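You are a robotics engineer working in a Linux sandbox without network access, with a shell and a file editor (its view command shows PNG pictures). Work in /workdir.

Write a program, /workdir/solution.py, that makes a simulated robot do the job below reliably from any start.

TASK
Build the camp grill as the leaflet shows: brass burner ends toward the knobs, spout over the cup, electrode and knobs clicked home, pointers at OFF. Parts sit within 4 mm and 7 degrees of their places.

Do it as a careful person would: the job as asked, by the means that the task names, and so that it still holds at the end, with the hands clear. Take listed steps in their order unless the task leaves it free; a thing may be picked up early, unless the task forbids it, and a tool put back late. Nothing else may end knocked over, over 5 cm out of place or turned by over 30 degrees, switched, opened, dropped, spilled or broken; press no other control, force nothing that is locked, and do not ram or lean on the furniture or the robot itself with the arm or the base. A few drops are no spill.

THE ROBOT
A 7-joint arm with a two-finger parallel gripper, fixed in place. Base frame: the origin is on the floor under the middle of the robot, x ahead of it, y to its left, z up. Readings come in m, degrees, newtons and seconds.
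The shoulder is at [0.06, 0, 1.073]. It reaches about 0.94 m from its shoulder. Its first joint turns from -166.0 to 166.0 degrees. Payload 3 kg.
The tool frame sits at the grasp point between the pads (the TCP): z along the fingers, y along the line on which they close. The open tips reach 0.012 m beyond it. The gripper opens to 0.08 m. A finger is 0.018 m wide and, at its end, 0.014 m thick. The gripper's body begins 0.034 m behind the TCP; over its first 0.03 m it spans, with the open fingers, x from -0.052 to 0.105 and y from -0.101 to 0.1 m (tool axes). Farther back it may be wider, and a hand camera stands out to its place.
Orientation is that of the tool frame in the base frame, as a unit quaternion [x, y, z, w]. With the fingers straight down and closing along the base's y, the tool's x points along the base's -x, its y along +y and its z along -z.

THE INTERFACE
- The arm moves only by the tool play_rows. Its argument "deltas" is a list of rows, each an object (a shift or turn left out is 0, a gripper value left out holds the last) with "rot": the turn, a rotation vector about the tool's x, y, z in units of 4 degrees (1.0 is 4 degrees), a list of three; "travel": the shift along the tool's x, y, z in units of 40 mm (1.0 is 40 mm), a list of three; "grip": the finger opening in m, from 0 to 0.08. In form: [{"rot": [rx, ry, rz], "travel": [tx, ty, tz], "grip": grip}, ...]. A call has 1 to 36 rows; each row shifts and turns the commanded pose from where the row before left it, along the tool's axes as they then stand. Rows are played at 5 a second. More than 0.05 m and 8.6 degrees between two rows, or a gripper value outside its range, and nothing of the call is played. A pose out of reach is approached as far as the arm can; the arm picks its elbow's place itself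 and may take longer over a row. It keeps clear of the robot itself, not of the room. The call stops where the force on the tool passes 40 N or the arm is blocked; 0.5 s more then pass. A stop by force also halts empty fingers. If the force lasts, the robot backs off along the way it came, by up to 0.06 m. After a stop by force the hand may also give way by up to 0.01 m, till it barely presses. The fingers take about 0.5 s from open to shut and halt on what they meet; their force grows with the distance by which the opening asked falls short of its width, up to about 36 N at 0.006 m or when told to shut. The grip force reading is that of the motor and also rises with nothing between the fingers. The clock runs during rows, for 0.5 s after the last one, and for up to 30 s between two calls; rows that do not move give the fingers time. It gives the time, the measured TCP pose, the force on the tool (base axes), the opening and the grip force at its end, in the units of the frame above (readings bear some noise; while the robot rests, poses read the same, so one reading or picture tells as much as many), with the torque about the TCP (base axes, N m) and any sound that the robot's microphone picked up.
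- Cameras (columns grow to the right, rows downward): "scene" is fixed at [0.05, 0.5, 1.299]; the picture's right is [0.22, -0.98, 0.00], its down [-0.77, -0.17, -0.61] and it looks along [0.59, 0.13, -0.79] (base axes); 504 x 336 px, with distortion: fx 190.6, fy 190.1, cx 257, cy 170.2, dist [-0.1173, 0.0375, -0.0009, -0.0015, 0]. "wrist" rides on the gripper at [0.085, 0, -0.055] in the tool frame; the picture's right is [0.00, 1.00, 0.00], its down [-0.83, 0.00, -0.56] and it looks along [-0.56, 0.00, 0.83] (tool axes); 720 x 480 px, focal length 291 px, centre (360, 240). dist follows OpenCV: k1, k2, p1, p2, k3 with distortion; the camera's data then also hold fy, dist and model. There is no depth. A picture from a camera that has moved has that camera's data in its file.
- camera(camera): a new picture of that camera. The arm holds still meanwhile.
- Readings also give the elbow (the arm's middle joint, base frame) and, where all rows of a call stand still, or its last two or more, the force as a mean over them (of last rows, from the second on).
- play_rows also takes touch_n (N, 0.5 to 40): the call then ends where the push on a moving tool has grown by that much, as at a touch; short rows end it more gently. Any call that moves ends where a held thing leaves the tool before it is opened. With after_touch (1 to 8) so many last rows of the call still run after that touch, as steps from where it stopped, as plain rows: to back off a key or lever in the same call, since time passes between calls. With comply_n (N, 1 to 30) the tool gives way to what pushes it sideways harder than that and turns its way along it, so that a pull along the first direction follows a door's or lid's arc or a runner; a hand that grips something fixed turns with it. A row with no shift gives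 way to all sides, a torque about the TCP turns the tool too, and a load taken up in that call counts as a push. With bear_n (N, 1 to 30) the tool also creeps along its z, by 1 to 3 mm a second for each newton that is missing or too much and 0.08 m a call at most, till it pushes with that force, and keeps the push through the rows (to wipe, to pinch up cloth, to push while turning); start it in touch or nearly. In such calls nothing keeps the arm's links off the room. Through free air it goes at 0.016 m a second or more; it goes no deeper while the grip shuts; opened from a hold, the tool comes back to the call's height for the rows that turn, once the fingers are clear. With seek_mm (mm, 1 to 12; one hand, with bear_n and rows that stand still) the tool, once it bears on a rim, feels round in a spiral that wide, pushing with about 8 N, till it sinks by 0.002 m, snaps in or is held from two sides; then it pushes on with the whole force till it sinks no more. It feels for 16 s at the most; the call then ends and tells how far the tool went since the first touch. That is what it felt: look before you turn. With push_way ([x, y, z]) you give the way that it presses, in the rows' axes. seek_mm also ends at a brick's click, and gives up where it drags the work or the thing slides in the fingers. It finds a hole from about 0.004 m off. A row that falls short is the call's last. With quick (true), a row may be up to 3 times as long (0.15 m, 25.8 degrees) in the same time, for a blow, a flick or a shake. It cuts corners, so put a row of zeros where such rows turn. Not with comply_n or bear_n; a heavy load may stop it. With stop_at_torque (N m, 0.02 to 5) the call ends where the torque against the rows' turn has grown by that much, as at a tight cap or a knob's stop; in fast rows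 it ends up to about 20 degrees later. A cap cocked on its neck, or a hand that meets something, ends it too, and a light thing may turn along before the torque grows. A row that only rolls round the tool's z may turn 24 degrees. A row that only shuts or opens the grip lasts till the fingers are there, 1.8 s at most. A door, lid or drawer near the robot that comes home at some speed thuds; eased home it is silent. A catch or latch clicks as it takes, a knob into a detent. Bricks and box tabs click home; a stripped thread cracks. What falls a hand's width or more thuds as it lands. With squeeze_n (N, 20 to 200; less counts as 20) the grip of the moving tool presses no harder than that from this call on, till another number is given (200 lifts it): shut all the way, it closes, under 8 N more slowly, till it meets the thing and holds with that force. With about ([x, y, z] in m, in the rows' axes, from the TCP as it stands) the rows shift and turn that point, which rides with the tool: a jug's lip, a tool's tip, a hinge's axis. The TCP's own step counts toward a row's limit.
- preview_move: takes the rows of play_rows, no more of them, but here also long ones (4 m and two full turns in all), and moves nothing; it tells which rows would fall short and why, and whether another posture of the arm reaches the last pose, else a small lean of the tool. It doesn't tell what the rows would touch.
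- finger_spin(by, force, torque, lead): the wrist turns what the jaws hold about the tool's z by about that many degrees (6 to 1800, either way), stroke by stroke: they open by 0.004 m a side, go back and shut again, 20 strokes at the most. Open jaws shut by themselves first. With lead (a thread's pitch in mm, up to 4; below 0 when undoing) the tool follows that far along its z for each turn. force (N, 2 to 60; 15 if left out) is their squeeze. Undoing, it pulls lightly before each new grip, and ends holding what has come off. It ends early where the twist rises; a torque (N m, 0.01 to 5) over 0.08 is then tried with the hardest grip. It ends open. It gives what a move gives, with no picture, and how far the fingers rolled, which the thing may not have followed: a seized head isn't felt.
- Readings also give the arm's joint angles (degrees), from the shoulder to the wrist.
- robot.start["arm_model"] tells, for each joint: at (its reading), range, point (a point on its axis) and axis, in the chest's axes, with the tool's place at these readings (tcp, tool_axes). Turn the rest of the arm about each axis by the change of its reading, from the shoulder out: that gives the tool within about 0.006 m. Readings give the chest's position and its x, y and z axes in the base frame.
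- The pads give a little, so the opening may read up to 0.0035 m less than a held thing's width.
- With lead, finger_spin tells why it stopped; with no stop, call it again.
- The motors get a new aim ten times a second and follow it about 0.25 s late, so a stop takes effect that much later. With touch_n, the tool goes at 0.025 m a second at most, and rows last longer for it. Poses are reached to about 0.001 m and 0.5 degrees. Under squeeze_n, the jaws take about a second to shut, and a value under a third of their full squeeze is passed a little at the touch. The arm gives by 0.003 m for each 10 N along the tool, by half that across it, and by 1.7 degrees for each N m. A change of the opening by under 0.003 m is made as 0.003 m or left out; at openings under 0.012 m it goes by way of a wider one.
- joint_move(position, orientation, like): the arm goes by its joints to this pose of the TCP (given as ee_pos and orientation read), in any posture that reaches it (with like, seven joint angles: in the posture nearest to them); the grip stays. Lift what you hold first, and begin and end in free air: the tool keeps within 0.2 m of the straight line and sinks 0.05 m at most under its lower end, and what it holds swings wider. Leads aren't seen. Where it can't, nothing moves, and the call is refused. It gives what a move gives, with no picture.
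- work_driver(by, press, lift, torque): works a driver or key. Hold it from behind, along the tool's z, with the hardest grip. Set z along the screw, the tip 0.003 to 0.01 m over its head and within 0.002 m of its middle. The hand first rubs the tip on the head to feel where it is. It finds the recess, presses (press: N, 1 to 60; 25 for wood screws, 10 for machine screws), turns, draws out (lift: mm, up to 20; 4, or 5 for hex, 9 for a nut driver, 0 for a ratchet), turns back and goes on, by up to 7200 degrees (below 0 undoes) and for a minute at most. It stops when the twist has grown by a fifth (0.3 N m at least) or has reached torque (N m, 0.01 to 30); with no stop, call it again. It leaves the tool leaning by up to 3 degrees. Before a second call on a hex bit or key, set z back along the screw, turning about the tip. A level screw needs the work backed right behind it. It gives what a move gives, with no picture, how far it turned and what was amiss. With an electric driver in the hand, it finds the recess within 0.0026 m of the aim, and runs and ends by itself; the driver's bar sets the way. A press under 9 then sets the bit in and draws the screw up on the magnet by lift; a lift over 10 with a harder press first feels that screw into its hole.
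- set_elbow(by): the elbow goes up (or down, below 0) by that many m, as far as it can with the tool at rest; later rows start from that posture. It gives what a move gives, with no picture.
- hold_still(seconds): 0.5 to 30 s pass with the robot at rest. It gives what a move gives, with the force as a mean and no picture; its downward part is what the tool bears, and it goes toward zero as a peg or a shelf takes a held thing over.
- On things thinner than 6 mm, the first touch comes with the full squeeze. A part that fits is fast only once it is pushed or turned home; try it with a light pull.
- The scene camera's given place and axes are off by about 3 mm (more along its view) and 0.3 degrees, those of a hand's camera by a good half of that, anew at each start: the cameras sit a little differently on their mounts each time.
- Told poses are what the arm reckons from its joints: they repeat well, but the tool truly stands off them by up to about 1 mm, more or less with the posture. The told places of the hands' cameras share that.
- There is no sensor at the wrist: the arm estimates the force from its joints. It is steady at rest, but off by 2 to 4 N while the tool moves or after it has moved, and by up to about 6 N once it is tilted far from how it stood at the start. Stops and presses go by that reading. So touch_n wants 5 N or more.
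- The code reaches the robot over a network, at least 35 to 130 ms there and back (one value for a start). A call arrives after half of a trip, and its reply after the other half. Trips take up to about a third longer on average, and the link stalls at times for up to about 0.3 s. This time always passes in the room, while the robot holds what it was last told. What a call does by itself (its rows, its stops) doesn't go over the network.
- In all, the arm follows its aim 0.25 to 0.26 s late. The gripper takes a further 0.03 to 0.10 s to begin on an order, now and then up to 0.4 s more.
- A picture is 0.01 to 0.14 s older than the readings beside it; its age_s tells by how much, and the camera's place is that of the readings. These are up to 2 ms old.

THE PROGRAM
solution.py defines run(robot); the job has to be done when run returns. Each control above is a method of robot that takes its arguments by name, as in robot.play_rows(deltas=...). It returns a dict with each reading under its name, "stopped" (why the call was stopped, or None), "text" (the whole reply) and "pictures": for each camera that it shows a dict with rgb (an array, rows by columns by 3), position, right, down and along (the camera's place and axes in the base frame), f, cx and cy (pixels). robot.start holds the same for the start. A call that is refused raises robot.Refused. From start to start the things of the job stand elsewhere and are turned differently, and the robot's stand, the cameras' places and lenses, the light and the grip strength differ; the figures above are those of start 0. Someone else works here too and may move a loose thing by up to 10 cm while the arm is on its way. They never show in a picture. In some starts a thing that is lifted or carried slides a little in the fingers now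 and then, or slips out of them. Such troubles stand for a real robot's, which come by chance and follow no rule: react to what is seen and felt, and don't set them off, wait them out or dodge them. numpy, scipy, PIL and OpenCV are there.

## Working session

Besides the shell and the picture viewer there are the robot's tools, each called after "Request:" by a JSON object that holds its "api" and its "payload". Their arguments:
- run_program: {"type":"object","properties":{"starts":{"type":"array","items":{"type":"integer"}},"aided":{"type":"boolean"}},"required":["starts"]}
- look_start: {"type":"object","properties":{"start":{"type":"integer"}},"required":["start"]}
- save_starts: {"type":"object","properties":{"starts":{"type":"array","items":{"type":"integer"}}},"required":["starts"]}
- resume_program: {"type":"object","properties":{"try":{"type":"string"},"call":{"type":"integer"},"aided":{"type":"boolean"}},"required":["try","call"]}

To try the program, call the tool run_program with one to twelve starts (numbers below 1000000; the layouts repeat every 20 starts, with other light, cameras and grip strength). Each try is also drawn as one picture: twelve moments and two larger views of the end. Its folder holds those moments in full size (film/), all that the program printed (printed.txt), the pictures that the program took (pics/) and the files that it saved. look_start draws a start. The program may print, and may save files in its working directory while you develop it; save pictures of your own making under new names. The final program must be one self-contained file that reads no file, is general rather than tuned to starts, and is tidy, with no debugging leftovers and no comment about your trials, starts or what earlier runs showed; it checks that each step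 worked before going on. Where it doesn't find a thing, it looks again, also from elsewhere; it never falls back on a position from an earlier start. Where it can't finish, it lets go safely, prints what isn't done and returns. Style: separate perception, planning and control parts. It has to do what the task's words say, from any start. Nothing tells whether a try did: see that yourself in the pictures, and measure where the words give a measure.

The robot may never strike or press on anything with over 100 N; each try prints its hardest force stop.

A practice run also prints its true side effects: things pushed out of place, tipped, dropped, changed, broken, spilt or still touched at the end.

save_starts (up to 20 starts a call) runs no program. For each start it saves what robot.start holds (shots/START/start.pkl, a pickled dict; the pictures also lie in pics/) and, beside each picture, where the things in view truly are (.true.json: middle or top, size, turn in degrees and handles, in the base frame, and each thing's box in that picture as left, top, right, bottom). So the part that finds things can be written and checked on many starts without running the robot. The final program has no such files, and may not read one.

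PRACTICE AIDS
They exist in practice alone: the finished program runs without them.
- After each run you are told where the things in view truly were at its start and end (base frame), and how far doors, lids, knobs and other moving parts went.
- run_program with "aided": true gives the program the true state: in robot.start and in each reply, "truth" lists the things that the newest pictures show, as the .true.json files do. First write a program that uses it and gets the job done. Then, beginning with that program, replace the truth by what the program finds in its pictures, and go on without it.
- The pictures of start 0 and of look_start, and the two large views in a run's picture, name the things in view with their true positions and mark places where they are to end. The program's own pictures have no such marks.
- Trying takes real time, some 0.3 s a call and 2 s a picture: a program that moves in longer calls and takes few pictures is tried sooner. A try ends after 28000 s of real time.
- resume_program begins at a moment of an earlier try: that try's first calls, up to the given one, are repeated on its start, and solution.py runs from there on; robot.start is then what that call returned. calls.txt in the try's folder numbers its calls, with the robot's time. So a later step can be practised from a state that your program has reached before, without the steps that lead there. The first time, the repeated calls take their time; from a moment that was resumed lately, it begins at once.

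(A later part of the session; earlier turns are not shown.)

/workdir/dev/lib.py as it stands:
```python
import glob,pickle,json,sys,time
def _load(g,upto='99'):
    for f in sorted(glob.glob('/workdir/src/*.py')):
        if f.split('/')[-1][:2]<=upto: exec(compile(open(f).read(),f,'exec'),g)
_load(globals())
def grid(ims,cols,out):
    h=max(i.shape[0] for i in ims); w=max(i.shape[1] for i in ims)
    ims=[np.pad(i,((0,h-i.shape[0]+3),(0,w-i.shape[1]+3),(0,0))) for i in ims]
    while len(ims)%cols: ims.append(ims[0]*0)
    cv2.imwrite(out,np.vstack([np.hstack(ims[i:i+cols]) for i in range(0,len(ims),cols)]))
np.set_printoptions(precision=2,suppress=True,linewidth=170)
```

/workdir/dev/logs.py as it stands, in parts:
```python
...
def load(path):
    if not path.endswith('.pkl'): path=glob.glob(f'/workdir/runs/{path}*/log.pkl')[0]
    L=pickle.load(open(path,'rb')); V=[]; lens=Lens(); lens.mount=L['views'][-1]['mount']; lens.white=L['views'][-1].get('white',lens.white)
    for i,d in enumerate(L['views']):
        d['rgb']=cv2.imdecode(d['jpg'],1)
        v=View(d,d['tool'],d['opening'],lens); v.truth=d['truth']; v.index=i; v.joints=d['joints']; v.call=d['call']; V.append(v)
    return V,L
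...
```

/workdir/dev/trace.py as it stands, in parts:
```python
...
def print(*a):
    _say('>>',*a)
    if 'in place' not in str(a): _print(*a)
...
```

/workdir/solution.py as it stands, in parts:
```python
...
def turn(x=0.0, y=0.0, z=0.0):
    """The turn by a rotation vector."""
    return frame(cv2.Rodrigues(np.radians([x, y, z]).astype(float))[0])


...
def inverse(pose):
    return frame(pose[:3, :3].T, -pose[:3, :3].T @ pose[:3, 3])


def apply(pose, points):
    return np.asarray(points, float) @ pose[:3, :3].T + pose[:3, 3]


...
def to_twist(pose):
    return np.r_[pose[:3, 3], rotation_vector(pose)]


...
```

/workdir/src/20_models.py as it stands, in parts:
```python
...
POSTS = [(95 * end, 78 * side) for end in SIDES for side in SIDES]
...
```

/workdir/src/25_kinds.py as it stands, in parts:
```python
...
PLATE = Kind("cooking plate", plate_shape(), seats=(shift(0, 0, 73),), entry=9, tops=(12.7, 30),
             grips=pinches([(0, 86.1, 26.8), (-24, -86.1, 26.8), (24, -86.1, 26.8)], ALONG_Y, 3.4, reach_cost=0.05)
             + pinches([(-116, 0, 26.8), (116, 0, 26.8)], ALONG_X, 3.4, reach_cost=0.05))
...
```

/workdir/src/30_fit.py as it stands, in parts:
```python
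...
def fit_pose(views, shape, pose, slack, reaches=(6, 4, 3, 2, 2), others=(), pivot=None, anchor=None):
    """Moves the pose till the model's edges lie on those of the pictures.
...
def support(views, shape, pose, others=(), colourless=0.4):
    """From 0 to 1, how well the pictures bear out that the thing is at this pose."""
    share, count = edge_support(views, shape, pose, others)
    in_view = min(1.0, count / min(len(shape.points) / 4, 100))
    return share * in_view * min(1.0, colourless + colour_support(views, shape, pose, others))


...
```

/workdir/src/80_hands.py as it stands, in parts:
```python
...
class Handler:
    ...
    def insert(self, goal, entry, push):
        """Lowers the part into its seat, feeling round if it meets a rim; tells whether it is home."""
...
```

```bash
cd /workdir && cat dev/spy.py dev/trace.py dev/tr.sh dev/calls.py dev/ov.py dev/logs.py dev/data.py dev/build.py; ls runs/016_start6 runs/016_start6/film
```

```text
import pickle, time
class Spy:
    """development only: logs calls, pictures and truth"""
    def __init__(s,robot):
        s.r=robot; s.start=robot.start; s.Refused=robot.Refused; s.calls=[]; s.truth=robot.start.get('truth'); s.views=[]; s.notes=[]
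    def __getattr__(s,name):
        f=getattr(s.r,name)
        def call(**kw):
            rep=f(**kw)
            if rep.get('truth'): s.truth=rep['truth']
            s.calls.append((name,kw,{k:v for k,v in rep.items() if k!='pictures'}))
            return rep
        return call
    def save(s):
        pickle.dump(dict(views=s.views,calls=s.calls,notes=s.notes,start={k:v for k,v in s.start.items() if k!='pictures'}),open('log.pkl','wb'))
_look=Arm.look
def _spy_look(self):
    v=_look(self); s=self.robot
    v.index=len(s.views)
    s.views.append(dict(jpg=cv2.imencode('.png',v.rgb)[1],f=v.focal,cx=v.centre[0]+.5,cy=v.centre[1]+.5,tool=v.tool.copy(),opening=v.opening,mount=v.lens.mount.copy(),white=v.lens.white.copy(),truth=s.truth,joints=self.joints,call=len(s.calls)))
    return v
Arm.look=_spy_look
import traceback
_LOG=[]
def _say(*a):
    _LOG.append(f'[{len(_S.calls)}|v{len(_S.views)-1}] '+' '.join(str(x) for x in a))
np.set_printoptions(precision=1,suppress=True,linewidth=200)
def _wrap(cls,name,after=None,before=None):
    f=getattr(cls,name)
    def g(self,*a,**k):
        b=before(self,*a,**k) if before else None
        r=f(self,*a,**k)
        if after: after(self,r,b,*a,**k)
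        return r
    setattr(cls,name,g)
_wrap(World,'refit',before=lambda s,t,*a,**k:t.pose.copy(),after=lambda s,r,b,t,*a,**k:_say('refit',t.kind.name,'%.2f'%t.support,to_twist(inverse(b)@t.pose),'z%.1f'%t.pose[2,3]))
def _look_after(s,r,b):
    _S.views[-1]['world']=[(t.kind.name,t.pose.copy(),t.seat) for t in s.world.things]
    if s.load:
        _S.views[-1]['load']=(s.load.kind.name,s.hold.copy(),b)
        _say('hold','%.2f'%s.load.support,to_twist(s.hold@inverse(b)),'o%.1f'%s.arm.opening,'F',s.arm.force)
_wrap(Scout,'look',before=lambda s:None if s.hold is None else s.hold.copy(),after=_look_after)
_wrap(Handler,'sink',after=lambda s,r,b,goal,h,*a,**k:_say('sink',h[-1],'err',(s.arm.pose-goal)[:3,3],rotation_vector(inverse(goal)@s.arm.pose),'F',s.arm.force,str(s.arm.stopped)[:30]))
_wrap(Planner,'best_plan',after=lambda s,r,b,t,*a:_say('plan',t.kind.name,r and ('%.1f'%r.cost,r.opening,r.grip.tool[:3,3],'h%.0f'%heading_of(t.pose@r.grip.tool),'p%.0f'%(180-tilt_of(t.pose@r.grip.tool)),r.way and len(r.way))))
_wrap(Handler,'put',after=lambda s,r,b,*a:_say('put short %.1f'%s.short,'clicks',s.arm.clicks))
_wrap(Scout,'travel',after=lambda s,r,b,*a:_say('q',s.arm.joints.round().astype(int)))
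def _truth(kind=None): return [(t['name'][-10:],t['centre'],t['yaw'],t['tilt']) for t in _S.truth or [] if t['name'].split()[-1] in kind.name+' tube'*(kind is BURNER)]
_wrap(World,'find_stray',after=lambda s,r,b,k,*a:_say('stray',k.name,[(t.middle,'%.0f %.0f'%(yaw_of(t.pose),tilt_of(t.pose))) for t in s.loose(k)],'TRUE',_truth(k)))
_wrap(World,'find_moved',after=lambda s,r,b,t,*a:_say('moved',t.kind.name,r,t.pose[:3,3]))
_wrap(Job,'recover',before=lambda s,t:_say('RECOVER',t,s.scout.load and s.scout.load.kind.name,s.arm.pose[:3,3],s.arm.stopped))
def _inst(s,r,b,k):
    t=max(s.world.all(k),key=lambda t:s.world.things.index(t)); _say('seat',k.name,apply(inverse(s.world.seat_pose(k,t.seat)),t.middle)-k.shape.middle)
_wrap(Job,'install',after=_inst)
MOST_TROUBLES=5
_print=print
def print(*a):
    _say('>>',*a)
    if 'in place' not in str(a): _print(*a)
_run=run
def run(robot):
    global _S
    _S=Spy(robot); t0=time.process_time()
    try: _run(_S)
    except Exception: _say(traceback.format_exc()); _print(traceback.format_exc()[-300:])
    finally:
        _say('cpu %.0f'%(time.process_time()-t0)); open('trace.txt','w').write('\n'.join(_LOG)+'\n'); _S.save()
#!/bin/bash
# tr.sh run [from-pattern]
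cat /workdir/runs/$1*/trace.txt | grep -v "^  \|\] q " | sed -n "/${2:-.}/,\$p" | sed 's/np.int64//; s/np.float64//; s/array//; s/stopped in row.*/TOUCH/; s/  */ /g; s/\[ /[/g; s/ None$//' | cut -c1-130
import pickle,sys,glob,numpy as np
np.set_printoptions(precision=1,suppress=True,linewidth=200)
L=pickle.load(open(glob.glob(f'/workdir/runs/{sys.argv[1]}*/log.pkl')[0],'rb'))
skip={'stopped','text','time','ee_pos','orientation','contact_force','ft_torque','gripper_width','grip_force','joint angles','elbow',"joints allow a turn about the tool's z of",'chest position','chest axes','truth','mean force'}
for a in sys.argv[2:]:
    lo,hi=map(int,a.split(':'))
    for i in range(lo,min(hi,len(L['calls']))):
        n,kw,r=L['calls'][i]
        if 'ee_pos' not in r: continue
        print(i+1,n[:4],len(kw.get('deltas',[])),{k:v for k,v in kw.items() if k!='deltas'},'t%.1f'%r['time'],np.array(r['ee_pos'])*1e3,'F',np.array(r['contact_force']),'T',r['ft_torque'],'o%.1f'%(r['gripper_width']*1e3),'g',r['grip_force'],(r['stopped'] or '')[:110],{k:v for k,v in r.items() if k not in skip} or '')
from data import *
# ov.py run cols scale crop idx... : overlay of world model
V,L=load(sys.argv[1]); KN={k.name:k for k in KD.values()}; ims=[]
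sc=float(sys.argv[3]); crop=None if sys.argv[4]=='-' else list(map(int,sys.argv[4].split(',')))
for i in map(int,sys.argv[5:]):
    v=V[i]; d=L['views'][i]; W=[(KN[n].shape,p) for n,p,_ in L['views'][min(i+0,len(V)-1)].get('world',[])]
    im=np.clip(v.rgb*v.gain,0,255)[...,::-1]
    im=cv2.resize((255*(im/255.)**.75).astype(np.uint8),None,fx=sc,fy=sc,interpolation=cv2.INTER_CUBIC)
    items=list(W)
    if 'load' in d: items.append((KN[d['load'][0]].shape,v.tool@d['load'][1]))
    for k,(shape,pose) in enumerate(items):
        pts,pix,n,_=visible_edges(v,shape,pose,items[:k]+items[k+1:])
        if not len(pts): continue
        off,st=nearest_edges(v,pix,n,2.5)
        for p,o,s in zip(pix,off,st): cv2.circle(im,tuple(np.round(((p+.5)*sc-.5)*16).astype(int)),14,(0,255,0) if abs(o)<1 and s>3 else (0,0,255),-1,cv2.LINE_AA,4)
    im=im[::-1,::-1]
    if crop: im=im[int(crop[1]*sc):int(crop[3]*sc),int(crop[0]*sc):int(crop[2]*sc)]
    im=im.copy(); cv2.putText(im,str(i),(5,20),0,.6,(0,255,255),2); ims.append(im)
grid(ims,int(sys.argv[2]),'/workdir/tmp/a.png')
from lib import *
def load(path):
    if not path.endswith('.pkl'): path=glob.glob(f'/workdir/runs/{path}*/log.pkl')[0]
    L=pickle.load(open(path,'rb')); V=[]; lens=Lens(); lens.mount=L['views'][-1]['mount']; lens.white=L['views'][-1].get('white',lens.white)
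    for i,d in enumerate(L['views']):
        d['rgb']=cv2.imdecode(d['jpg'],1)
        v=View(d,d['tool'],d['opening'],lens); v.truth=d['truth']; v.index=i; v.joints=d['joints']; v.call=d['call']; V.append(v)
    return V,L
def show(V,cols=3,sc=.9,out='/workdir/tmp/a.png',crop=None):
    ims=[]
    for v in V:
        im=np.clip(v.rgb*v.gain,0,255)[...,::-1]
        im=(255*(im/255.)**.8).astype(np.uint8)[::-1,::-1]
        if crop: im=im[crop[1]:crop[3],crop[0]:crop[2]]
        im=cv2.resize(im,None,fx=sc,fy=sc,interpolation=cv2.INTER_CUBIC if sc>1 else cv2.INTER_AREA).copy()
        cv2.putText(im,str(v.index),(5,20),0,.6,(0,255,255),2); ims.append(im)
    grid(ims,cols,out)
if __name__=='__main__':
    V,L=load(sys.argv[1]); idx=[]
    for a in sys.argv[5:]: idx+= list(range(int(a.split(':')[0]),int(a.split(':')[1]))) if ':' in a else [int(a)]
    show([V[i] for i in idx if i<len(V)],int(sys.argv[2]),float(sys.argv[3]),crop=None if sys.argv[4]=='-' else list(map(int,sys.argv[4].split(','))))
from logs import *; import tools
KD={'camp grill firebox':FIREBOX,'burner tube':BURNER,'flame shield':SHIELD,'long wind guard':LONG_GUARD,'short wind guard':SHORT_GUARD,'small grease cup':CUP,'small cooking plate':PLATE,'camp grill knob':KNOB,'white spark electrode':ELECTRODE,'camp grill leaflet':LEAFLET,'burner tray':BURNER_TRAY,'camp grill plate tray':PLATE_TRAY}
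SH={n:k.shape for n,k in KD.items()}
def tpose(t):
    n=t['name']; c=np.array(t['centre'])*1e3; z=t['foot_top_z'][0]*1e3
    p=planar(c[0],c[1],z,t['yaw'])
    if 'firebox' in n: return p@shift(-27,17.7,0)
    if 'cooking' in n: return p@shift(0,8,0)
    if 'electrode' in n and t['tilt']>45: return planar(c[0],c[1],z+6.5,t['yaw'])@turn(x=90)@shift(z=-22)
    return p
def truth_of(V):
    T={}
    for v in V:
        for t in v.truth: T[(t['name'],tuple(np.round(t['centre'],2)))]=t
    return [(t['name'],tpose(t)) for t in T.values()]
def surveys(cal=True):
    C=pickle.load(open('/workdir/tmp/cal.pkl','rb'))
    for d,(m,p) in C.items():
        V,L=load('/workdir/'+d+'/log.pkl')
        g=grid_of(np.arange(-200,950,15),np.arange(-200,950,15),[740]); r=np.hypot(g[:,0]-60,g[:,1]); az=np.degrees(np.arctan2(g[:,1],g[:,0]-60))
        V[0].lens.white=table_white(V[:6],g[(r>400)&(r<750)&(az>5)&(az<85)])
        if cal: V[0].lens.mount=m
        yield d[5:],V,truth_of(V)
def layout(s):
    T={}
    for k in (s,s+20,s+40):
        for f in glob.glob(f'/workdir/shots/{k}/pics/*.true.json'):
            J=json.load(open(f)); J=J if isinstance(J,list) else J.get('things',J)
            for t in J: T[(t['name'],tuple(np.round(t['centre'],2)))]=t
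    W=World(); W.things=[Thing(KD[t['name']],tpose(t)) for t in T.values() if t['name'] in KD]
    for k in (PLATE_TRAY,BURNER_TRAY):
        if W.one(k) and W.one(k).pose[:2,1]@W.one(k).pose[:2,3]<0: W.one(k).pose=W.one(k).pose@turn(z=180)
    return W
def layout_full(s):
    W=layout(s)
    def away(p): return p if p[:2,1]@p[:2,3]>0 else p@turn(z=180)
    if not W.one(PLATE_TRAY): W.things.append(Thing(PLATE_TRAY,away(W.one(LONG_GUARD).pose)@shift(0,-142,-4)))
    if not W.one(BURNER_TRAY):
        g=max((away(g.pose) for g in W.all(SHORT_GUARD)),key=lambda p:p[:2,1]@p[:2,3]); W.things.append(Thing(BURNER_TRAY,g@shift(20,-142,-4)))
    return W
import glob,sys
# build.py [extra files...]  -> solution.py
parts=[open(f).read().rstrip('\n') for f in sorted(glob.glob('/workdir/src/*.py'))]+[open(f).read().rstrip('\n') for f in sys.argv[1:]]
open('/workdir/solution.py','w').write('\n\n\n'.join(parts)+'\n')
runs/016_start6:
calls.txt
film
film.png
log.pkl
pics
printed.txt
solution.py
trace.txt

runs/016_start6/film:
00_0s.png
01_34s.png
02_73s.png
03_110s.png
04_155s.png
05_225s.png
06_310s.png
07_425s.png
08_599s.png
09_706s.png
10_832s.png
11_962s.png
```

```bash
cd /workdir && python3 dev/calls.py 016 385:425; cat runs/016_start6/printed.txt | tail -20; cd dev && python3 logs.py 016 3 0.7 - 68:74
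```

```text
386 play 7 {'touch_n': 7} t524.6 [429.3 470.  835.4] F [ 1.2 -2.   0.9] T [0.15, 0.04, -0.08] o11.2 g 26.4 stopped in row 5: the force on the tool changed by as much as was asked; the commanded pose now lies on the ro {'stopped in row 5': "the force on the tool changed by as much as was asked; the commanded pose now lies on the row's line, as far along as the tool got"}
387 play 8 {'bear_n': 25} t526.7 [429.6 469.5 833.9] F [ -5.9 -10.   24.4] T [-0.13, -0.04, -0.03] o11.2 g 26.8  {'heard': 'snap'}
388 play 1 {} t528.5 [429.7 469.3 833.8] F [-0.7 -0.3  0.9] T [-0.02, -0.25, -0.01] o16.3 g 0.0  
389 play 8 {} t530.7 [428.6 470.1 882.1] F [ 0.1 -1.1 -1. ] T [0.05, -0.09, -0.15] o16.3 g 0.1  
390 play 1 {} t531.8 [428.6 470.2 882.1] F [-0.2 -0.7 -0.5] T [0.14, -0.11, -0.13] o80.1 g 0.0  
391 hold 0 {'seconds': 0.5} t532.9 [428.6 470.2 882.1] F [ 0.  -0.7 -0.4] T [0.15, -0.09, -0.13] o80.1 g 0.1  
393 play 1 {} t534.0 [428.6 470.2 882.1] F [ 0.  -0.7 -0.4] T [0.15, -0.09, -0.14] o80.1 g 0.0  
395 play 14 {} t537.6 [193.  545.5 870.4] F [-0.2 -0.3 -0.4] T [0.07, -0.09, 0.09] o80.1 g 0.0  
396 hold 0 {'seconds': 0.5} t538.6 [193.3 545.5 870.6] F [-0.2 -0.3 -0.4] T [0.07, -0.1, 0.08] o80.1 g 0.1  
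399 play 5 {} t540.6 [194.3 545.7 805.2] F [-0.3 -1.4  0.2] T [0.1, -0.1, 0.09] o80.1 g 0.1  
400 hold 0 {'seconds': 0.5} t541.6 [194.3 545.7 805.4] F [-0.2 -1.5  0.1] T [0.11, -0.08, 0.09] o80.1 g 0.1  
402 play 1 {} t543.1 [194.  545.7 805.3] F [ 0.9 -1.1 -0.2] T [0.07, -0.04, 0.08] o16.9 g 0.0  
403 play 7 {'touch_n': 7} t545.0 [194.1 545.9 783.1] F [ 1.1 -1.3 -0.3] T [-0.03, 0.03, 0.1] o16.9 g 0.0  
404 play 7 {'touch_n': 7} t547.0 [194.2 546.  776.3] F [-0.1 -2.  -0.1] T [0.08, -0.12, 0.06] o16.9 g 0.0  
405 play 6 {'touch_n': 7} t548.8 [194.2 545.8 769.6] F [ 0.2 -2.7  0.3] T [0.17, -0.04, 0.08] o16.9 g 0.1  
406 play 1 {'squeeze_n': 200.0} t549.7 [194.2 545.8 769.7] F [-0.1 -2.3  0.4] T [0.11, -0.02, 0.22] o4.0 g 27.0  
407 hold 0 {'seconds': 0.5} t550.8 [194.2 545.8 769.7] F [-0.1 -2.3  0.6] T [-0.03, -0.19, 0.05] o4.0 g 26.9  
408 play 6 {} t552.5 [194.5 545.5 799.5] F [-0.4 -1.5 -6.4] T [-0.14, 0.27, -0.06] o6.4 g 27.6  
409 hold 0 {'seconds': 0.5} t553.6 [194.2 545.4 799.6] F [ 0.1 -1.6 -7.4] T [-0.1, 0.33, -0.06] o6.4 g 27.0  
412 play 30 {} t556.7 [282.  504.5 876.6] F [-0.3 -0.9  0.1] T [0.05, -0.14, 0.1] o0.0 g 20.9 stopped in row 12: the held thing left the tool; the commanded pose is now the measured one {'stopped in row 12': 'the held thing left the tool; the commanded pose is now the measured one'}
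413 play 1 {} t558.0 [282.1 504.5 876.6] F [-0.4 -0.6 -0.4] T [0.0, -0.15, 0.08] o4.0 g 0.1  
414 play 7 {} t560.0 [281.9 504.4 916.4] F [-1.4 -0.9 -1.6] T [0.08, -0.33, 0.0] o4.0 g 0.1  
415 play 1 {} t561.1 [282.  504.4 916.2] F [-1.3 -0.9 -1.5] T [0.09, -0.32, 0.0] o80.1 g 0.1  
417 play 6 {} t563.1 [290.1 523.  902. ] F [-0.2  0.2 -0.6] T [-0.16, -0.17, 0.01] o80.1 g 0.1  
418 hold 0 {'seconds': 0.5} t564.1 [290.1 523.  902.1] F [-0.2  0.2 -0.6] T [-0.17, -0.17, 0.01] o80.1 g 0.1  
421 play 20 {} t569.0 [301.7 501.5 901.8] F [ 0.2 -0.2 -0.5] T [0.11, -0.02, -0.01] o80.1 g 0.0  
422 hold 0 {'seconds': 0.5} t570.1 [301.8 501.5 901.9] F [ 0.2 -0.2 -0.3] T [0.11, -0.03, -0.02] o80.1 g 0.1  
425 play 36 {} t578.1 [267.5 515.3 902.4] F [ 0.  -0.4  0.4] T [0.14, -0.11, -0.03] o80.1 g 0.0  
the knob does not sit right
a part slipped from the fingers
a part slipped from the fingers
the cooking plate does not sit right
a part slipped from the fingers
```

View /workdir/tmp/a.png

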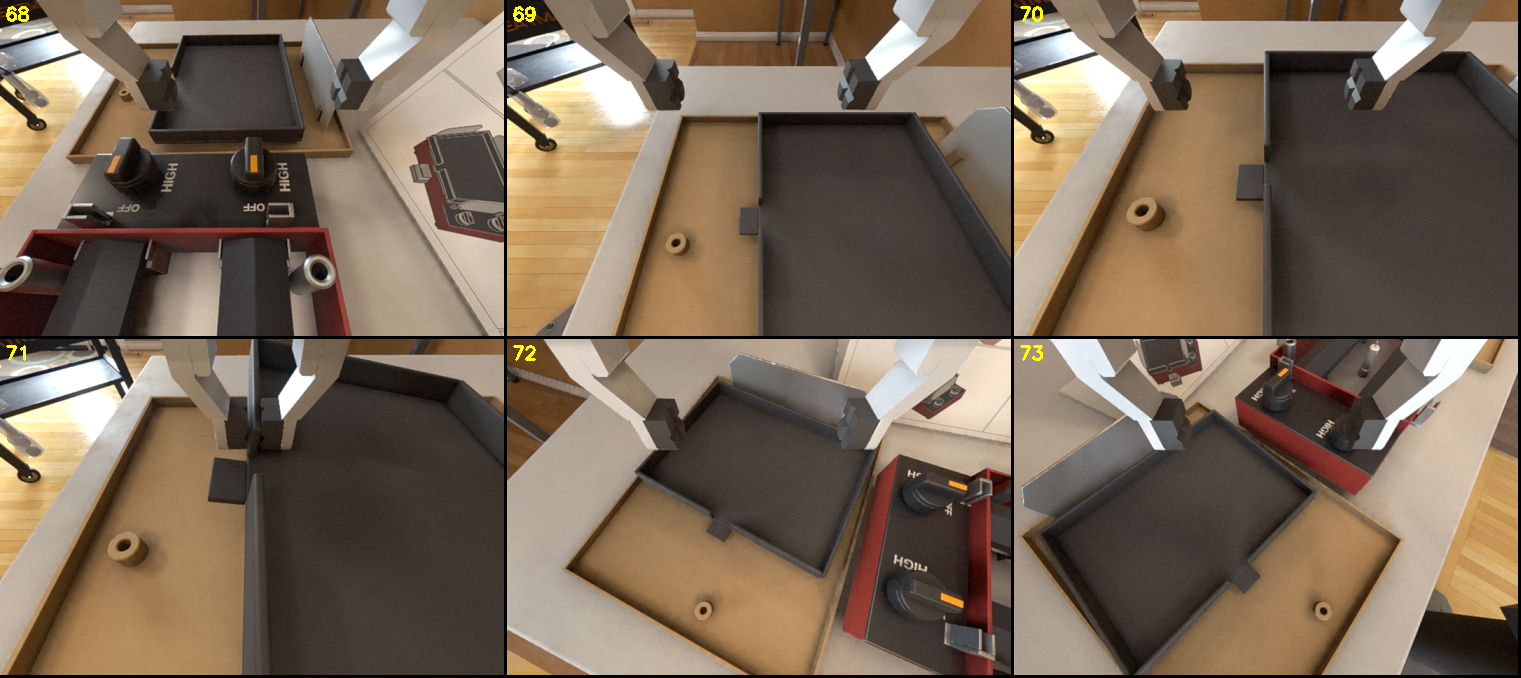

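View /workdir/start0/pics/000_scene.png

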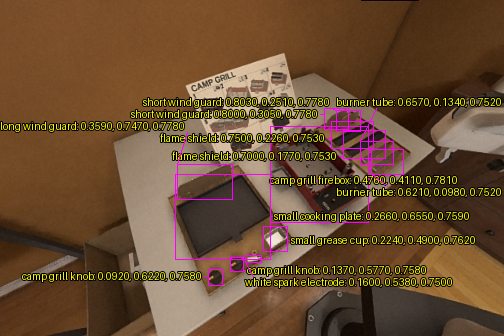

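```bash
cd /workdir && python3 - <<'E'
import json,glob
J=json.load(open(glob.glob('shots/6/pics/*scene*.true.json')[0])); J=J if isinstance(J,list) else J.get('things',J)
for t in J: print({k:v for k,v in t.items() if k not in('box',)})
E
cat dev/lib.py; sed -n 385,415p runs/016_start6/calls.txt | cut -c1-150; dev/tr.sh 016 "v68" | head -60
```

```text
{'name': 'camp grill firebox', 'centre': [0.506, 0.351, 0.781], 'size': [0.326, 0.248, 0.082], 'yaw': 134.0, 'tilt': 0, 'foot_top_z': [0.74, 0.822]}
{'name': 'burner tube', 'centre': [0.621, 0.027, 0.752], 'size': [0.2, 0.02, 0.016], 'yaw': -45.0, 'tilt': 0, 'foot_top_z': [0.744, 0.76]}
{'name': 'flame shield', 'centre': [0.7, 0.106, 0.753], 'size': [0.231, 0.04, 0.019], 'yaw': -45.0, 'tilt': 0, 'foot_top_z': [0.744, 0.763]}
{'name': 'burner tube', 'centre': [0.657, 0.063, 0.752], 'size': [0.2, 0.02, 0.016], 'yaw': -45.0, 'tilt': 0, 'foot_top_z': [0.744, 0.76]}
{'name': 'flame shield', 'centre': [0.75, 0.155, 0.753], 'size': [0.231, 0.04, 0.019], 'yaw': -45.0, 'tilt': 0, 'foot_top_z': [0.744, 0.763]}
{'name': 'long wind guard', 'centre': [0.359, 0.677, 0.778], 'size': [0.19, 0.003, 0.068], 'yaw': -45.0, 'tilt': 0, 'foot_top_z': [0.744, 0.812]}
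{'name': 'short wind guard', 'centre': [0.8, 0.235, 0.778], 'size': [0.13, 0.003, 0.068], 'yaw': -45.0, 'tilt': 0, 'foot_top_z': [0.744, 0.812]}
{'name': 'short wind guard', 'centre': [0.803, 0.18, 0.778], 'size': [0.13, 0.003, 0.068], 'yaw': -45.0, 'tilt': 0, 'foot_top_z': [0.744, 0.812]}
{'name': 'small grease cup', 'centre': [0.224, 0.419, 0.762], 'size': [0.056, 0.04, 0.036], 'yaw': -45.0, 'tilt': 0, 'foot_top_z': [0.744, 0.78]}
{'name': 'small cooking plate', 'centre': [0.266, 0.584, 0.759], 'size': [0.236, 0.192, 0.03], 'yaw': -45.0, 'tilt': 0, 'foot_top_z': [0.744, 0.774]}
{'name': 'camp grill knob', 'centre': [0.092, 0.552, 0.758], 'size': [0.034, 0.033, 0.028], 'yaw': -45.0, 'tilt': 0, 'foot_top_z': [0.744, 0.772]}
{'name': 'camp grill knob', 'centre': [0.137, 0.506, 0.758], 'size': [0.034, 0.033, 0.028], 'yaw': -45.0, 'tilt': 0, 'foot_top_z': [0.744, 0.772]}
{'name': 'white spark electrode', 'centre': [0.176, 0.467, 0.768], 'size': [0.013, 0.013, 0.044], 'yaw': -45.0, 'tilt': 0, 'foot_top_z': [0.746, 0.79]}
{'name': 'camp grill plate tray', 'centre': [0.258, 0.576, 0.751], 'size': [0.27, 0.33, 0.022], 'yaw': -45.0, 'tilt': 0, 'foot_top_z': [0.74, 0.762]}
import glob,pickle,json,sys,time
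def _load(g,upto='99'):
    for f in sorted(glob.glob('/workdir/src/*.py')):
        if f.split('/')[-1][:2]<=upto: exec(compile(open(f).read(),f,'exec'),g)
_load(globals())
def grid(ims,cols,out):
    h=max(i.shape[0] for i in ims); w=max(i.shape[1] for i in ims)
    ims=[np.pad(i,((0,h-i.shape[0]+3),(0,w-i.shape[1]+3),(0,0))) for i in ims]
    while len(ims)%cols: ims.append(ims[0]*0)
    cv2.imwrite(out,np.vstack([np.hstack(ims[i:i+cols]) for i in range(0,len(ims),cols)]))
np.set_printoptions(precision=2,suppress=True,linewidth=170)
385 523.0 s play_rows
386 524.6 s play_rows
387 526.7 s play_rows
388 528.5 s play_rows
389 530.7 s play_rows
390 531.8 s play_rows
391 532.9 s hold_still
392 533.0 s camera
393 534.0 s play_rows
394 534.2 s preview_move
395 537.6 s play_rows
396 538.6 s hold_still
397 538.7 s camera
398 539.0 s preview_move
399 540.6 s play_rows
400 541.6 s hold_still
401 541.7 s camera
402 543.1 s play_rows
403 545.0 s play_rows
404 547.0 s play_rows
405 548.8 s play_rows
406 549.7 s play_rows
407 550.8 s hold_still
408 552.5 s play_rows
409 553.6 s hold_still
410 553.7 s camera
411 553.9 s preview_move
412 556.7 s play_rows
413 558.0 s play_rows
414 560.0 s play_rows
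415 561.1 s play_rows
[392|v68] refit firebox 0.79 [-0.3 -0.1 -0.1 -0. 0. 0.1] z739.7
[392|v68] refit knob 0.46 [-1.3 0.3 0.2 -0. -0. 0.6] z802.0
[392|v68] >> knob in place
[392|v68] seat knob [-1.7 0.1 2.2]
[393|v68] plan cooking plate ('5.0', (17.4), ([-24. , -86.1, 26.8]), 'h135', 'p0', None)
[397|v69] refit cooking plate 0.76 [0.4 0.3 0.2 0. 0. -0. ] z743.4
[397|v69] plan cooking plate ('5.0', (17.4), ([-24. , -86.1, 26.8]), 'h135', 'p0', None)
[401|v70] refit cooking plate 0.68 [-0. 0.2 -0.1 0.1 -0. -0.3] z743.3
[404|v70] sink 6 err [0.3 -0.1 6.5] [0.1 -0. 0.4] F [-0.1 -2. -0.1]
[405|v70] sink 0 err [0.3 -0.3 -0.2] [0.1 -0. -0.3] F [0.2 -2.7 0.3]
[410|v71] hold 0.44 [0.3 -0.3 -0.2 0.4 -4.6 1.3] o6.4 F [0.1 -1.6 -7.4]
[412|v71] >> a part slipped from the fingers
[412|v71] RECOVER a part slipped from the fingers cooking plate [282. 504.5 876.6] TOUCH
[428|v74] refit firebox 0.92 [-0.6 -0.8 -0.9 -0. 0. 0.1] z738.8
[428|v74] refit plate tray 0.09 [0. 0. 0. 0. 0. 0.] z739.0
[428|v74] moved plate tray True [292.3 565.8 739.6]
[428|v74] refit long wind guard 0.06 [0. 0. 0. 0. 0. 0.] z743.6
[428|v74] refit electrode 0.79 [-0.1 -0.6 0. 0. -0. -0. ] z761.7
[428|v74] refit knob 0.43 [0.7 -0.2 0.1 0. 0. -1.9] z800.4
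[428|v74] refit knob 0.64 [2.8 0.5 0.1 -0. -0. -0.9] z801.2
[428|v74] stray cooking plate [(([312.8, 584.2, 757.9]), '-53 0')] TRUE [('king plate', [0.313, 0.584, 0.759], -53.0, 0)]
[428|v74] stray long wind guard [(([136.9, 452. , 738.2]), '135 90')] TRUE [('wind guard', [0.401, 0.658, 0.778], -49.0, 0), ('win
[429|v74] plan cooking plate ('5.0', (17.4), ([-24. , -86.1, 26.8]), 'h127', 'p0', None)
[433|v75] refit cooking plate 0.65 [-0.2 0.2 -0.3 0. -0. -0. ] z742.6
[433|v75] plan cooking plate ('5.0', (17.4), ([-24. , -86.1, 26.8]), 'h127', 'p0', None)
[437|v76] refit cooking plate 0.64 [0.3 0.2 0.2 0.1 0.1 -0.3] z742.8
[440|v76] sink 6 err [-0.1 -0.9 6.1] [0. -0.1 0.1] F [0.8 -0.2 -0.6]
[441|v76] sink 0 err [0.4 0.2 -0.1] [0. -0.1 0.1] F [0.9 -1.2 1.8]
[447|v77] hold 0.40 [0.1 -1.3 2.4 0.9 -0.3 0.3] o6.2 F [0.4 -1.1 -7.4]
[449|v77] >> a part slipped from the fingers
[449|v77] RECOVER a part slipped from the fingers cooking plate [283.9 530.9 871.5] TOUCH
[465|v80] refit firebox 0.90 [-0.3 0.4 0. -0. -0. -0.1] z738.8
[465|v80] refit plate tray 0.32 [0. 0. 0. 0. 0. 0.] z739.6
[465|v80] moved plate tray True [304.4 578.8 739.8]
[465|v80] refit knob 0.49 [0.2 0.5 0.1 0. -0. 2.4] z800.6
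[465|v80] refit knob 0.62 [0.5 -0.2 0.2 0. -0. 0.3] z801.5
[465|v80] refit long wind guard 0.38 [-2.9 0.1 1.1 0. -0.6 0. ] z738.3
[465|v80] stray cooking plate [] TRUE [('king plate', [0.322, 0.597, 0.763], -58.0, 3)]
[489|v86] refit firebox 0.80 [1. 0.7 0.5 0.1 -0. -0.1] z739.3
[489|v86] refit leaflet 0.73 [-1.7 -0.3 0.1 0. -0. -0.1] z742.1
[489|v86] refit plate tray 0.58 [-0.2 -6.9 -0. -0.1 0. -0. ] z739.8
[489|v86] refit burner tray 0.81 [-0.2 -0.2 -0.3 0.1 0. 0. ] z739.1
[489|v86] refit short wind guard 0.77 [-0.1 -0.2 -0.1 0. -0. 0.1] z742.8
[489|v86] refit short wind guard 0.74 [-0.1 -0.3 -0.1 0. -0. -0. ] z742.5
[489|v86] refit electrode 0.78 [0.6 0.2 -0.4 -0. 0. 0.1] z761.9
[489|v86] refit flame shield 0.88 [-0.9 0.3 0.5 0. -0. 0.1] z791.7
[489|v86] refit flame shield 0.80 [-0.6 -0.3 0.1 0. 0. 0.5] z791.5
[489|v86] refit grease cup 0.75 [1.1 0.4 -0. 0. 0. 1.1] z768.2
[489|v86] refit knob 0.65 [-1.1 -0. -0.6 0. -0. -0.4] z800.7
[489|v86] refit knob 0.65 [-0.6 -0.2 -0.7 -0. -0. -0.2] z800.8
[489|v86] refit long wind guard 0.42 [-5.9 -0.3 -3.5 -0. 0.6 0. ] z738.0
[490|v86] plan knob ('0.1', (25), ([0. , 0. , 31.8]), 'h133', 'p0', None)
[494|v87] refit knob 0.46 [-0. 0. 0. 0. -0. 1.6] z800.9
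[494|v87] plan knob ('0.1', (25), ([0. , 0. , 31.8]), 'h135', 'p0', None)
[498|v88] refit knob 0.47 [-0. 0.1 -0. 0. 0. -0.8] z800.9
[501|v88] sink 6 err [-0.3 -0.3 5.6] [-0.4 -0.3 -0.2] F [0.2 -1. -0.6]
[502|v88] sink 0 err [-0.1 -0.1 0.3] [-0. 0.3 0.3] F [0.2 -0.8 0.2]
[507|v89] hold 0.53 [0. -0.1 0.1 0. 0.1 -0. ] o11.2 F [0.2 -1. -0.5]
[511|v90] hold 0.52 [0. 0. 0. -0. 0.1 -0. ] o11.2 F [0.7 -0.6 -1.1]
[511|v90] refit firebox 0.82 [-0. -0.2 0.2 -0. -0. 0.1] z739.6
```

```bash
cd /workdir && cat > tmp/p1.py <<'E'
import sys; sys.path.insert(0,'/workdir/dev')
from data import *
V,L=load('016')
for i in (71,77):
    v=V[i]; h=L['views'][i]['load'][2]
    res=[]
    for ax in np.arange(-24,25,4):
      for ay in (-8,-4,0,4,8):
        g=turn(x=ax)@turn(y=ay)@h
        p=fit_pose([v],PLATE.shape,v.tool@g,(1,1,2,3,3,1),(6,4,4,3,2,2),pivot=v.tool)
        res.append((support([v],PLATE.shape,p),p))
    res.sort(key=lambda e:-e[0])
    for s,p in res[:3]:
        print(i,'%.2f'%s,to_twist(inverse(v.tool)@p@inverse(h)),'pins z',apply(p,[(x,y,0) for x,y in POSTS])[:,2])
    print([t for t in v.truth if 'cooking' in t['name']])
E
python3 tmp/p1.py; python3 dev/calls.py 016 438:449 | cut -c1-140;  python3 dev/calls.py 016 520:640 | grep -n "o[2-9]\.[0-9] " | cut -c1-150 | head -50
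```

```text
71 0.68 [ 0.15  0.7   1.49 10.28  1.57 -0.18] pins z [771.6  799.67 776.41 804.48]
71 0.68 [-0.03 -0.99  0.63 -9.51 -0.54  0.19] pins z [772.21 746.66 770.04 744.49]
71 0.68 [-0.68  0.72  0.34  9.76  1.58 -0.2 ] pins z [772.63 799.31 777.46 804.14]
[{'name': 'small cooking plate', 'centre': [0.264, 0.582, 0.775], 'size': [0.236, 0.192, 0.03], 'yaw': -45.0, 'tilt': 10, 'foot_top_z': [0.742, 0.808]}]
77 0.68 [ 0.33 -1.05  0.7  -9.81 -0.18  0.15] pins z [771.11 745.17 770.77 744.83]
77 0.66 [-0.48  1.19  0.1  10.37  1.38 -0.24] pins z [772.71 801.4  777.54 806.22]
77 0.66 [-0.46  1.18  0.17 10.45  1.33 -0.23] pins z [772.71 801.62 777.38 806.29]
[{'name': 'small cooking plate', 'centre': [0.311, 0.582, 0.774], 'size': [0.236, 0.192, 0.03], 'yaw': -53.0, 'tilt': 10, 'foot_top_z': [0.742, 0.806]}]
439 play 7 {'touch_n': 7} t608.5 [236.3 557.6 783.9] F [0.1 0.  0.1] T [0.03, -0.12, 0.12] o17.6 g 0.2  
440 play 7 {'touch_n': 7} t610.5 [236.3 556.  775.7] F [ 0.8 -0.2 -0.6] T [0.07, -0.03, 0.05] o17.6 g 0.1  
441 play 6 {'touch_n': 7} t612.2 [236.8 557.1 769.5] F [ 0.9 -1.2  1.8] T [0.08, 0.05, 0.05] o17.6 g 0.0  
442 play 1 {} t613.0 [236.4 557.2 770.9] F [-0.3 -1.7  0.3] T [0.09, -0.07, 0.01] o17.6 g 0.0  
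443 play 1 {'squeeze_n': 200.0} t613.9 [236.4 557.2 770.9] F [-0.8 -1.6  0.1] T [0.09, -0.01, 0.01] o4.0 g 27.4  
444 hold 0 {'seconds': 0.5} t615.0 [236.4 557.2 770.9] F [-0.7 -1.7 -0.2] T [0.2, 0.08, 0.04] o4.0 g 27.2  
445 play 6 {} t616.9 [235.8 556.9 800.8] F [ 0.9 -1.3 -6.6] T [-0.06, 0.42, -0.01] o6.2 g 27.2  
446 hold 0 {'seconds': 0.5} t618.0 [235.9 556.8 800.7] F [ 0.4 -1.1 -7.4] T [-0.06, 0.31, 0.02] o6.2 g 26.7  
449 play 27 {} t620.6 [283.9 530.9 871.5] F [ 1.3 -1.3 -1.3] T [0.15, 0.04, -0.01] o0.0 g 20.8 stopped in row 8: the held thing left the too
15:540 play 1 {'squeeze_n': 200.0} t753.1 [241.5 575.4 768.2] F [ 0.3 -2.1  0.2] T [-0.12, -0.2, -0.17] o4.0 g 26.5  
16:541 hold 0 {'seconds': 0.5} t754.1 [241.1 575.8 768.3] F [ 0.2 -0.5  0.7] T [-0.5, -0.34, -0.1] o4.0 g 27.3  
17:542 play 6 {} t755.9 [241.1 575.7 797.6] F [ 0.1 -1.3 -6. ] T [-0.18, 0.51, -0.07] o4.4 g 27.0  
18:543 hold 0 {'seconds': 0.5} t757.0 [241.2 575.6 797.4] F [ 0.3 -1.5 -5.9] T [-0.19, 0.51, -0.11] o4.4 g 26.9  
19:546 play 28 {} t763.6 [590.2 361.5 879.8] F [ 1.2 -0.5 -6.7] T [0.14, -0.49, 0.0] o5.1 g 26.9  
20:547 set_ 0 {'by': 0.25} t764.8 [589.7 361.6 880.1] F [ 0.2 -0.8 -6.3] T [0.22, -0.67, -0.01] o5.1 g 27.1  {'out of reach, approached as far as the 
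21:548 hold 0 {'seconds': 0.5} t765.8 [589.4 361.6 880.2] F [ 0.1 -0.9 -6.4] T [0.23, -0.66, 0.0] o5.1 g 27.3  
22:550 play 4 {} t767.5 [589.5 361.5 940.3] F [-0.4 -1.9 -6.5] T [0.35, -0.6, 0.02] o5.7 g 26.7  
23:551 hold 0 {'seconds': 0.5} t768.5 [589.5 361.6 940.3] F [-0.1 -1.7 -6. ] T [0.32, -0.56, 0.04] o5.7 g 26.5  
24:554 play 16 {} t775.0 [ 515.9   98.  1004.6] F [ 0.7 -0.9 -9.2] T [0.61, 0.02, -0.05] o6.4 g 27.3  
25:555 hold 0 {'seconds': 0.5} t776.1 [ 515.7   98.1 1004.3] F [ 0.2 -1.7 -8.8] T [0.72, -0.01, -0.05] o6.4 g 26.9  
26:558 play 10 {} t779.0 [ 684.   132.2 1006.2] F [ 0.7  0.  -6.9] T [0.39, -0.03, -0.09] o6.4 g 26.6  
27:559 hold 0 {'seconds': 0.5} t780.0 [ 683.8  132.5 1006.4] F [ 0.7  0.  -6.7] T [0.39, -0.05, -0.08] o6.4 g 27.1  
28:562 play 20 {} t784.9 [ 512.4  451.7 1003.6] F [ 0.5  0.6 -6.2] T [0.41, 0.2, -0.02] o6.4 g 27.2  
29:563 hold 0 {'seconds': 0.5} t786.0 [ 512.3  451.9 1003.9] F [ 0.2  0.1 -6.5] T [0.49, 0.15, -0.05] o6.4 g 26.6  
30:566 play 20 {} t790.9 [ 192.7  624.  1004.6] F [ 1.  -0.5 -6.7] T [0.28, 0.34, -0.02] o6.6 g 27.3  
31:567 hold 0 {'seconds': 0.5} t791.9 [ 193.   623.9 1004.8] F [ 1.1 -0.5 -6.6] T [0.29, 0.35, -0.02] o6.6 g 27.1  
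32:570 play 10 {} t794.8 [ 157.2  457.9 1004.4] F [ 0.7 -0.2 -6.6] T [0.25, 0.55, -0.08] o6.6 g 27.1  
33:571 hold 0 {'seconds': 0.5} t795.9 [ 157.5  457.1 1004.7] F [ 0.3 -1.  -7.7] T [0.32, 0.5, 0.01] o6.6 g 27.4  
34:574 play 15 {} t799.7 [ 391.5  331.9 1004.7] F [-0.9 -0.3 -6. ] T [0.43, 0.13, -0.11] o6.6 g 26.9  
35:575 hold 0 {'seconds': 0.5} t800.8 [ 391.3  332.  1004.5] F [-0.9 -0.3 -6.2] T [0.43, 0.13, -0.11] o6.6 g 26.6  
36:578 play 24 {} t809.8 [589.1 357.5 879.7] F [ 1.5 -1.7 -5.3] T [-0.15, 0.0, 0.67] o6.4 g 27.2  
37:579 hold 0 {'seconds': 0.5} t810.9 [589.1 357.6 879.8] F [ 1.5 -1.6 -5.2] T [-0.15, 0.0, 0.66] o6.4 g 27.2  
38:581 play 7 {'touch_n': 7} t813.0 [591.2 358.4 868.1] F [ 3.8 -1.3 -2.5] T [-0.05, -0.11, 0.63] o6.8 g 26.7  
39:582 play 7 {'touch_n': 7} t815.0 [589.6 359.5 859.2] F [ 6.3 -2.1 -4.1] T [0.34, -0.04, 0.64] o7.5 g 27.0  
40:583 hold 0 {'seconds': 0.5} t816.1 [589.7 359.2 858.8] F [ 6.1 -1.2 -4.4] T [0.24, -0.04, 0.68] o7.5 g 27.2  
41:585 play 5 {'touch_n': 7} t817.9 [588.  359.1 854.8] F [ 5.2 -1.7 -4.7] T [0.17, -0.05, 0.65] o7.5 g 26.6  
42:586 play 4 {'touch_n': 7} t819.2 [588.7 358.2 850.7] F [ 3.6 -1.1 -1.2] T [0.0, 0.06, 0.73] o7.5 g 27.2  
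43:587 play 7 {'touch_n': 7} t821.2 [590.7 358.6 845.5] F [ 5.3 -1.4  3.4] T [-0.11, 0.12, 0.83] o7.5 g 27.4  
44:588 play 7 {'touch_n': 7} t822.7 [593.5 357.7 847.6] F [ 3.7 -2.4  0. ] T [-0.18, 0.02, 0.68] o6.6 g 27.4 stopped in row 5: the force on the tool c
45:589 play 8 {'bear_n': 8, 'seek_mm': 3} t832.5 [594.2 361.3 846.9] F [ 1.2 -3.1 -2.9] T [-0.05, 0.05, 0.58] o5.9 g 26.9 stopped in row 8: it sank an
46:590 play 5 {} t834.0 [591.7 361.1 861.3] F [-7.3 -6.6 -8.1] T [0.19, -0.22, 0.49] o6.4 g 26.7  
47:592 play 4 {} t835.7 [588.2 358.7 878.9] F [-9.4 -4.5 -9.9] T [-0.02, -0.06, 0.47] o7.9 g 26.8  
48:593 hold 0 {'seconds': 0.5} t836.8 [588.3 358.7 878.9] F [-9.4 -4.5 -9.9] T [-0.02, -0.07, 0.47] o7.9 g 26.7  
49:595 play 2 {'touch_n': 7} t838.0 [590.2 358.7 880.5] F [-6.1 -5.2 -8.7] T [0.1, -0.07, 0.48] o7.9 g 27.0  
50:596 play 7 {'touch_n': 7} t840.0 [591.  359.5 873.7] F [-1.8 -3.2 -7.1] T [0.11, -0.05, 0.47] o7.5 g 27.3  
51:597 hold 0 {'seconds': 0.5} t841.0 [591.  359.5 873.8] F [-1.8 -3.3 -7.2] T [0.11, -0.05, 0.46] o7.5 g 27.0  
52:599 play 7 {'touch_n': 7} t843.2 [591.4 359.  869. ] F [ 0.8 -2.6 -5.7] T [0.13, -0.08, 0.57] o7.3 g 26.9  
53:600 play 6 {'touch_n': 7} t845.2 [591.7 358.4 866.1] F [ 3.  -2.1 -5.2] T [0.25, -0.02, 0.61] o7.0 g 27.0 stopped in row 6: the force on the tool c
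54:601 play 8 {'bear_n': 8, 'seek_mm': 3} t849.2 [594.  360.6 850.1] F [ 2.  -1.3 -4.4] T [-0.02, -0.15, 0.69] o6.6 g 26.9 stopped in row 8: it sank a
55:602 play 1 {} t850.6 [593.3 361.2 849. ] F [ 1.8  1.6 -1.8] T [0.02, -0.08, 0.12] o7.7 g 1.3  
56:603 play 8 {} t852.8 [593.2 360.3 908.9] F [ 0.   0.5 -1.6] T [-0.11, 0.0, 0.04] o7.5 g 0.1  
78:636 play 1 {'squeeze_n': 200.0} t904.8 [474.5 234.6 839. ] F [ 0.4 -1.2  0.1] T [-0.04, -0.23, 0.12] o4.0 g 27.3  
79:637 hold 0 {'seconds': 0.5} t905.9 [474.5 234.6 839. ] F [ 0.2 -0.8  0. ] T [-0.14, -0.3, 0.09] o4.0 g 27.7  
80:638 play 6 {} t907.8 [474.2 234.  868.8] F [ 0.8  1.  -5.5] T [-0.63, 0.17, -0.12] o4.4 g 26.8  
81:639 hold 0 {'seconds': 0.5} t908.8 [474.3 234.1 868.9] F [ 0.8  1.  -5.6] T [-0.65, 0.17, -0.13] o4.4 g 27.3  
```

```bash
cd /workdir && python3 - <<'E'
import pickle,glob,numpy as np
for f in sorted(glob.glob('runs/*/log.pkl')):
    try: L=pickle.load(open(f,'rb'))
    except Exception as e: continue
    if not isinstance(L,dict) or 'calls' not in L: continue
    g=[(round(r['gripper_width']*1e3),r['grip_force']) for c in L['calls'] for r in [c[-1]] if isinstance(r,dict) and r.get('grip_force',0)>5]
    d={}
    for o,x in g: d.setdefault(o,[]).append(x)
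    if d: print(f[5:18],{o:round(float(np.median(x)),1) for o,x in sorted(d.items())})
E
python3 - <<'E'
import pickle,glob
for s in (0,1,2,3,4,5,6,7,8,9,12,17,20,22):
    for f in glob.glob(f'/workdir/shots/{s}/start.pkl'):
        S=pickle.load(open(f,'rb'))
        if s==0: print([k for k in S]); print(S['text'][:1500])
E
```

```text
012_start12/l {12: 22.9, 20: 23.0, 40: 22.8}
013_start12/l {0: 18.3, 12: 22.9, 20: 22.8}
014_start17/l {0: 32.8, 1: 41.8, 12: 42.0}
014_start6/lo {11: 27.1, 12: 27.0, 20: 26.9, 40: 27.0, 56: 17.8}
015_start6/lo {12: 27.0, 20: 27.1, 40: 27.0}
016_start6/lo {0: 20.9, 4: 27.1, 5: 27.1, 6: 26.9, 7: 27.0, 8: 27.0, 9: 27.4, 11: 27.1, 12: 26.9, 20: 26.9, 40: 27.0, 56: 18.3}
['stopped', 'text', 'time', 'ee_pos', 'orientation', 'contact_force', 'ft_torque', 'gripper_width', 'grip_force', 'joint angles', 'elbow', 'chest position', 'chest axes', 'pictures', 'arm_model']
time: 0.0
ee_pos: [0.3531, 0.1454, 1.0418]
orientation: [0.0, 1.0, 0.0, 0.0]
contact_force: [0.0, 0.0, 0.0]
ft_torque: [0.0, 0.0, 0.0]
gripper_width: 0.0799
grip_force: 0.0
joint angles: [25.5, -38.9, 0.9, 159.1, 0.6, 59.8, 25.9]
elbow: [-0.0618, -0.0571, 1.3709]
chest position: [0.0002, -0.0001, 1.073]
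chest axes: [[1.0, 0.0, 0.0], [0.0, 1.0, 0.0], [0.0, 0.0, 1.0]]
```

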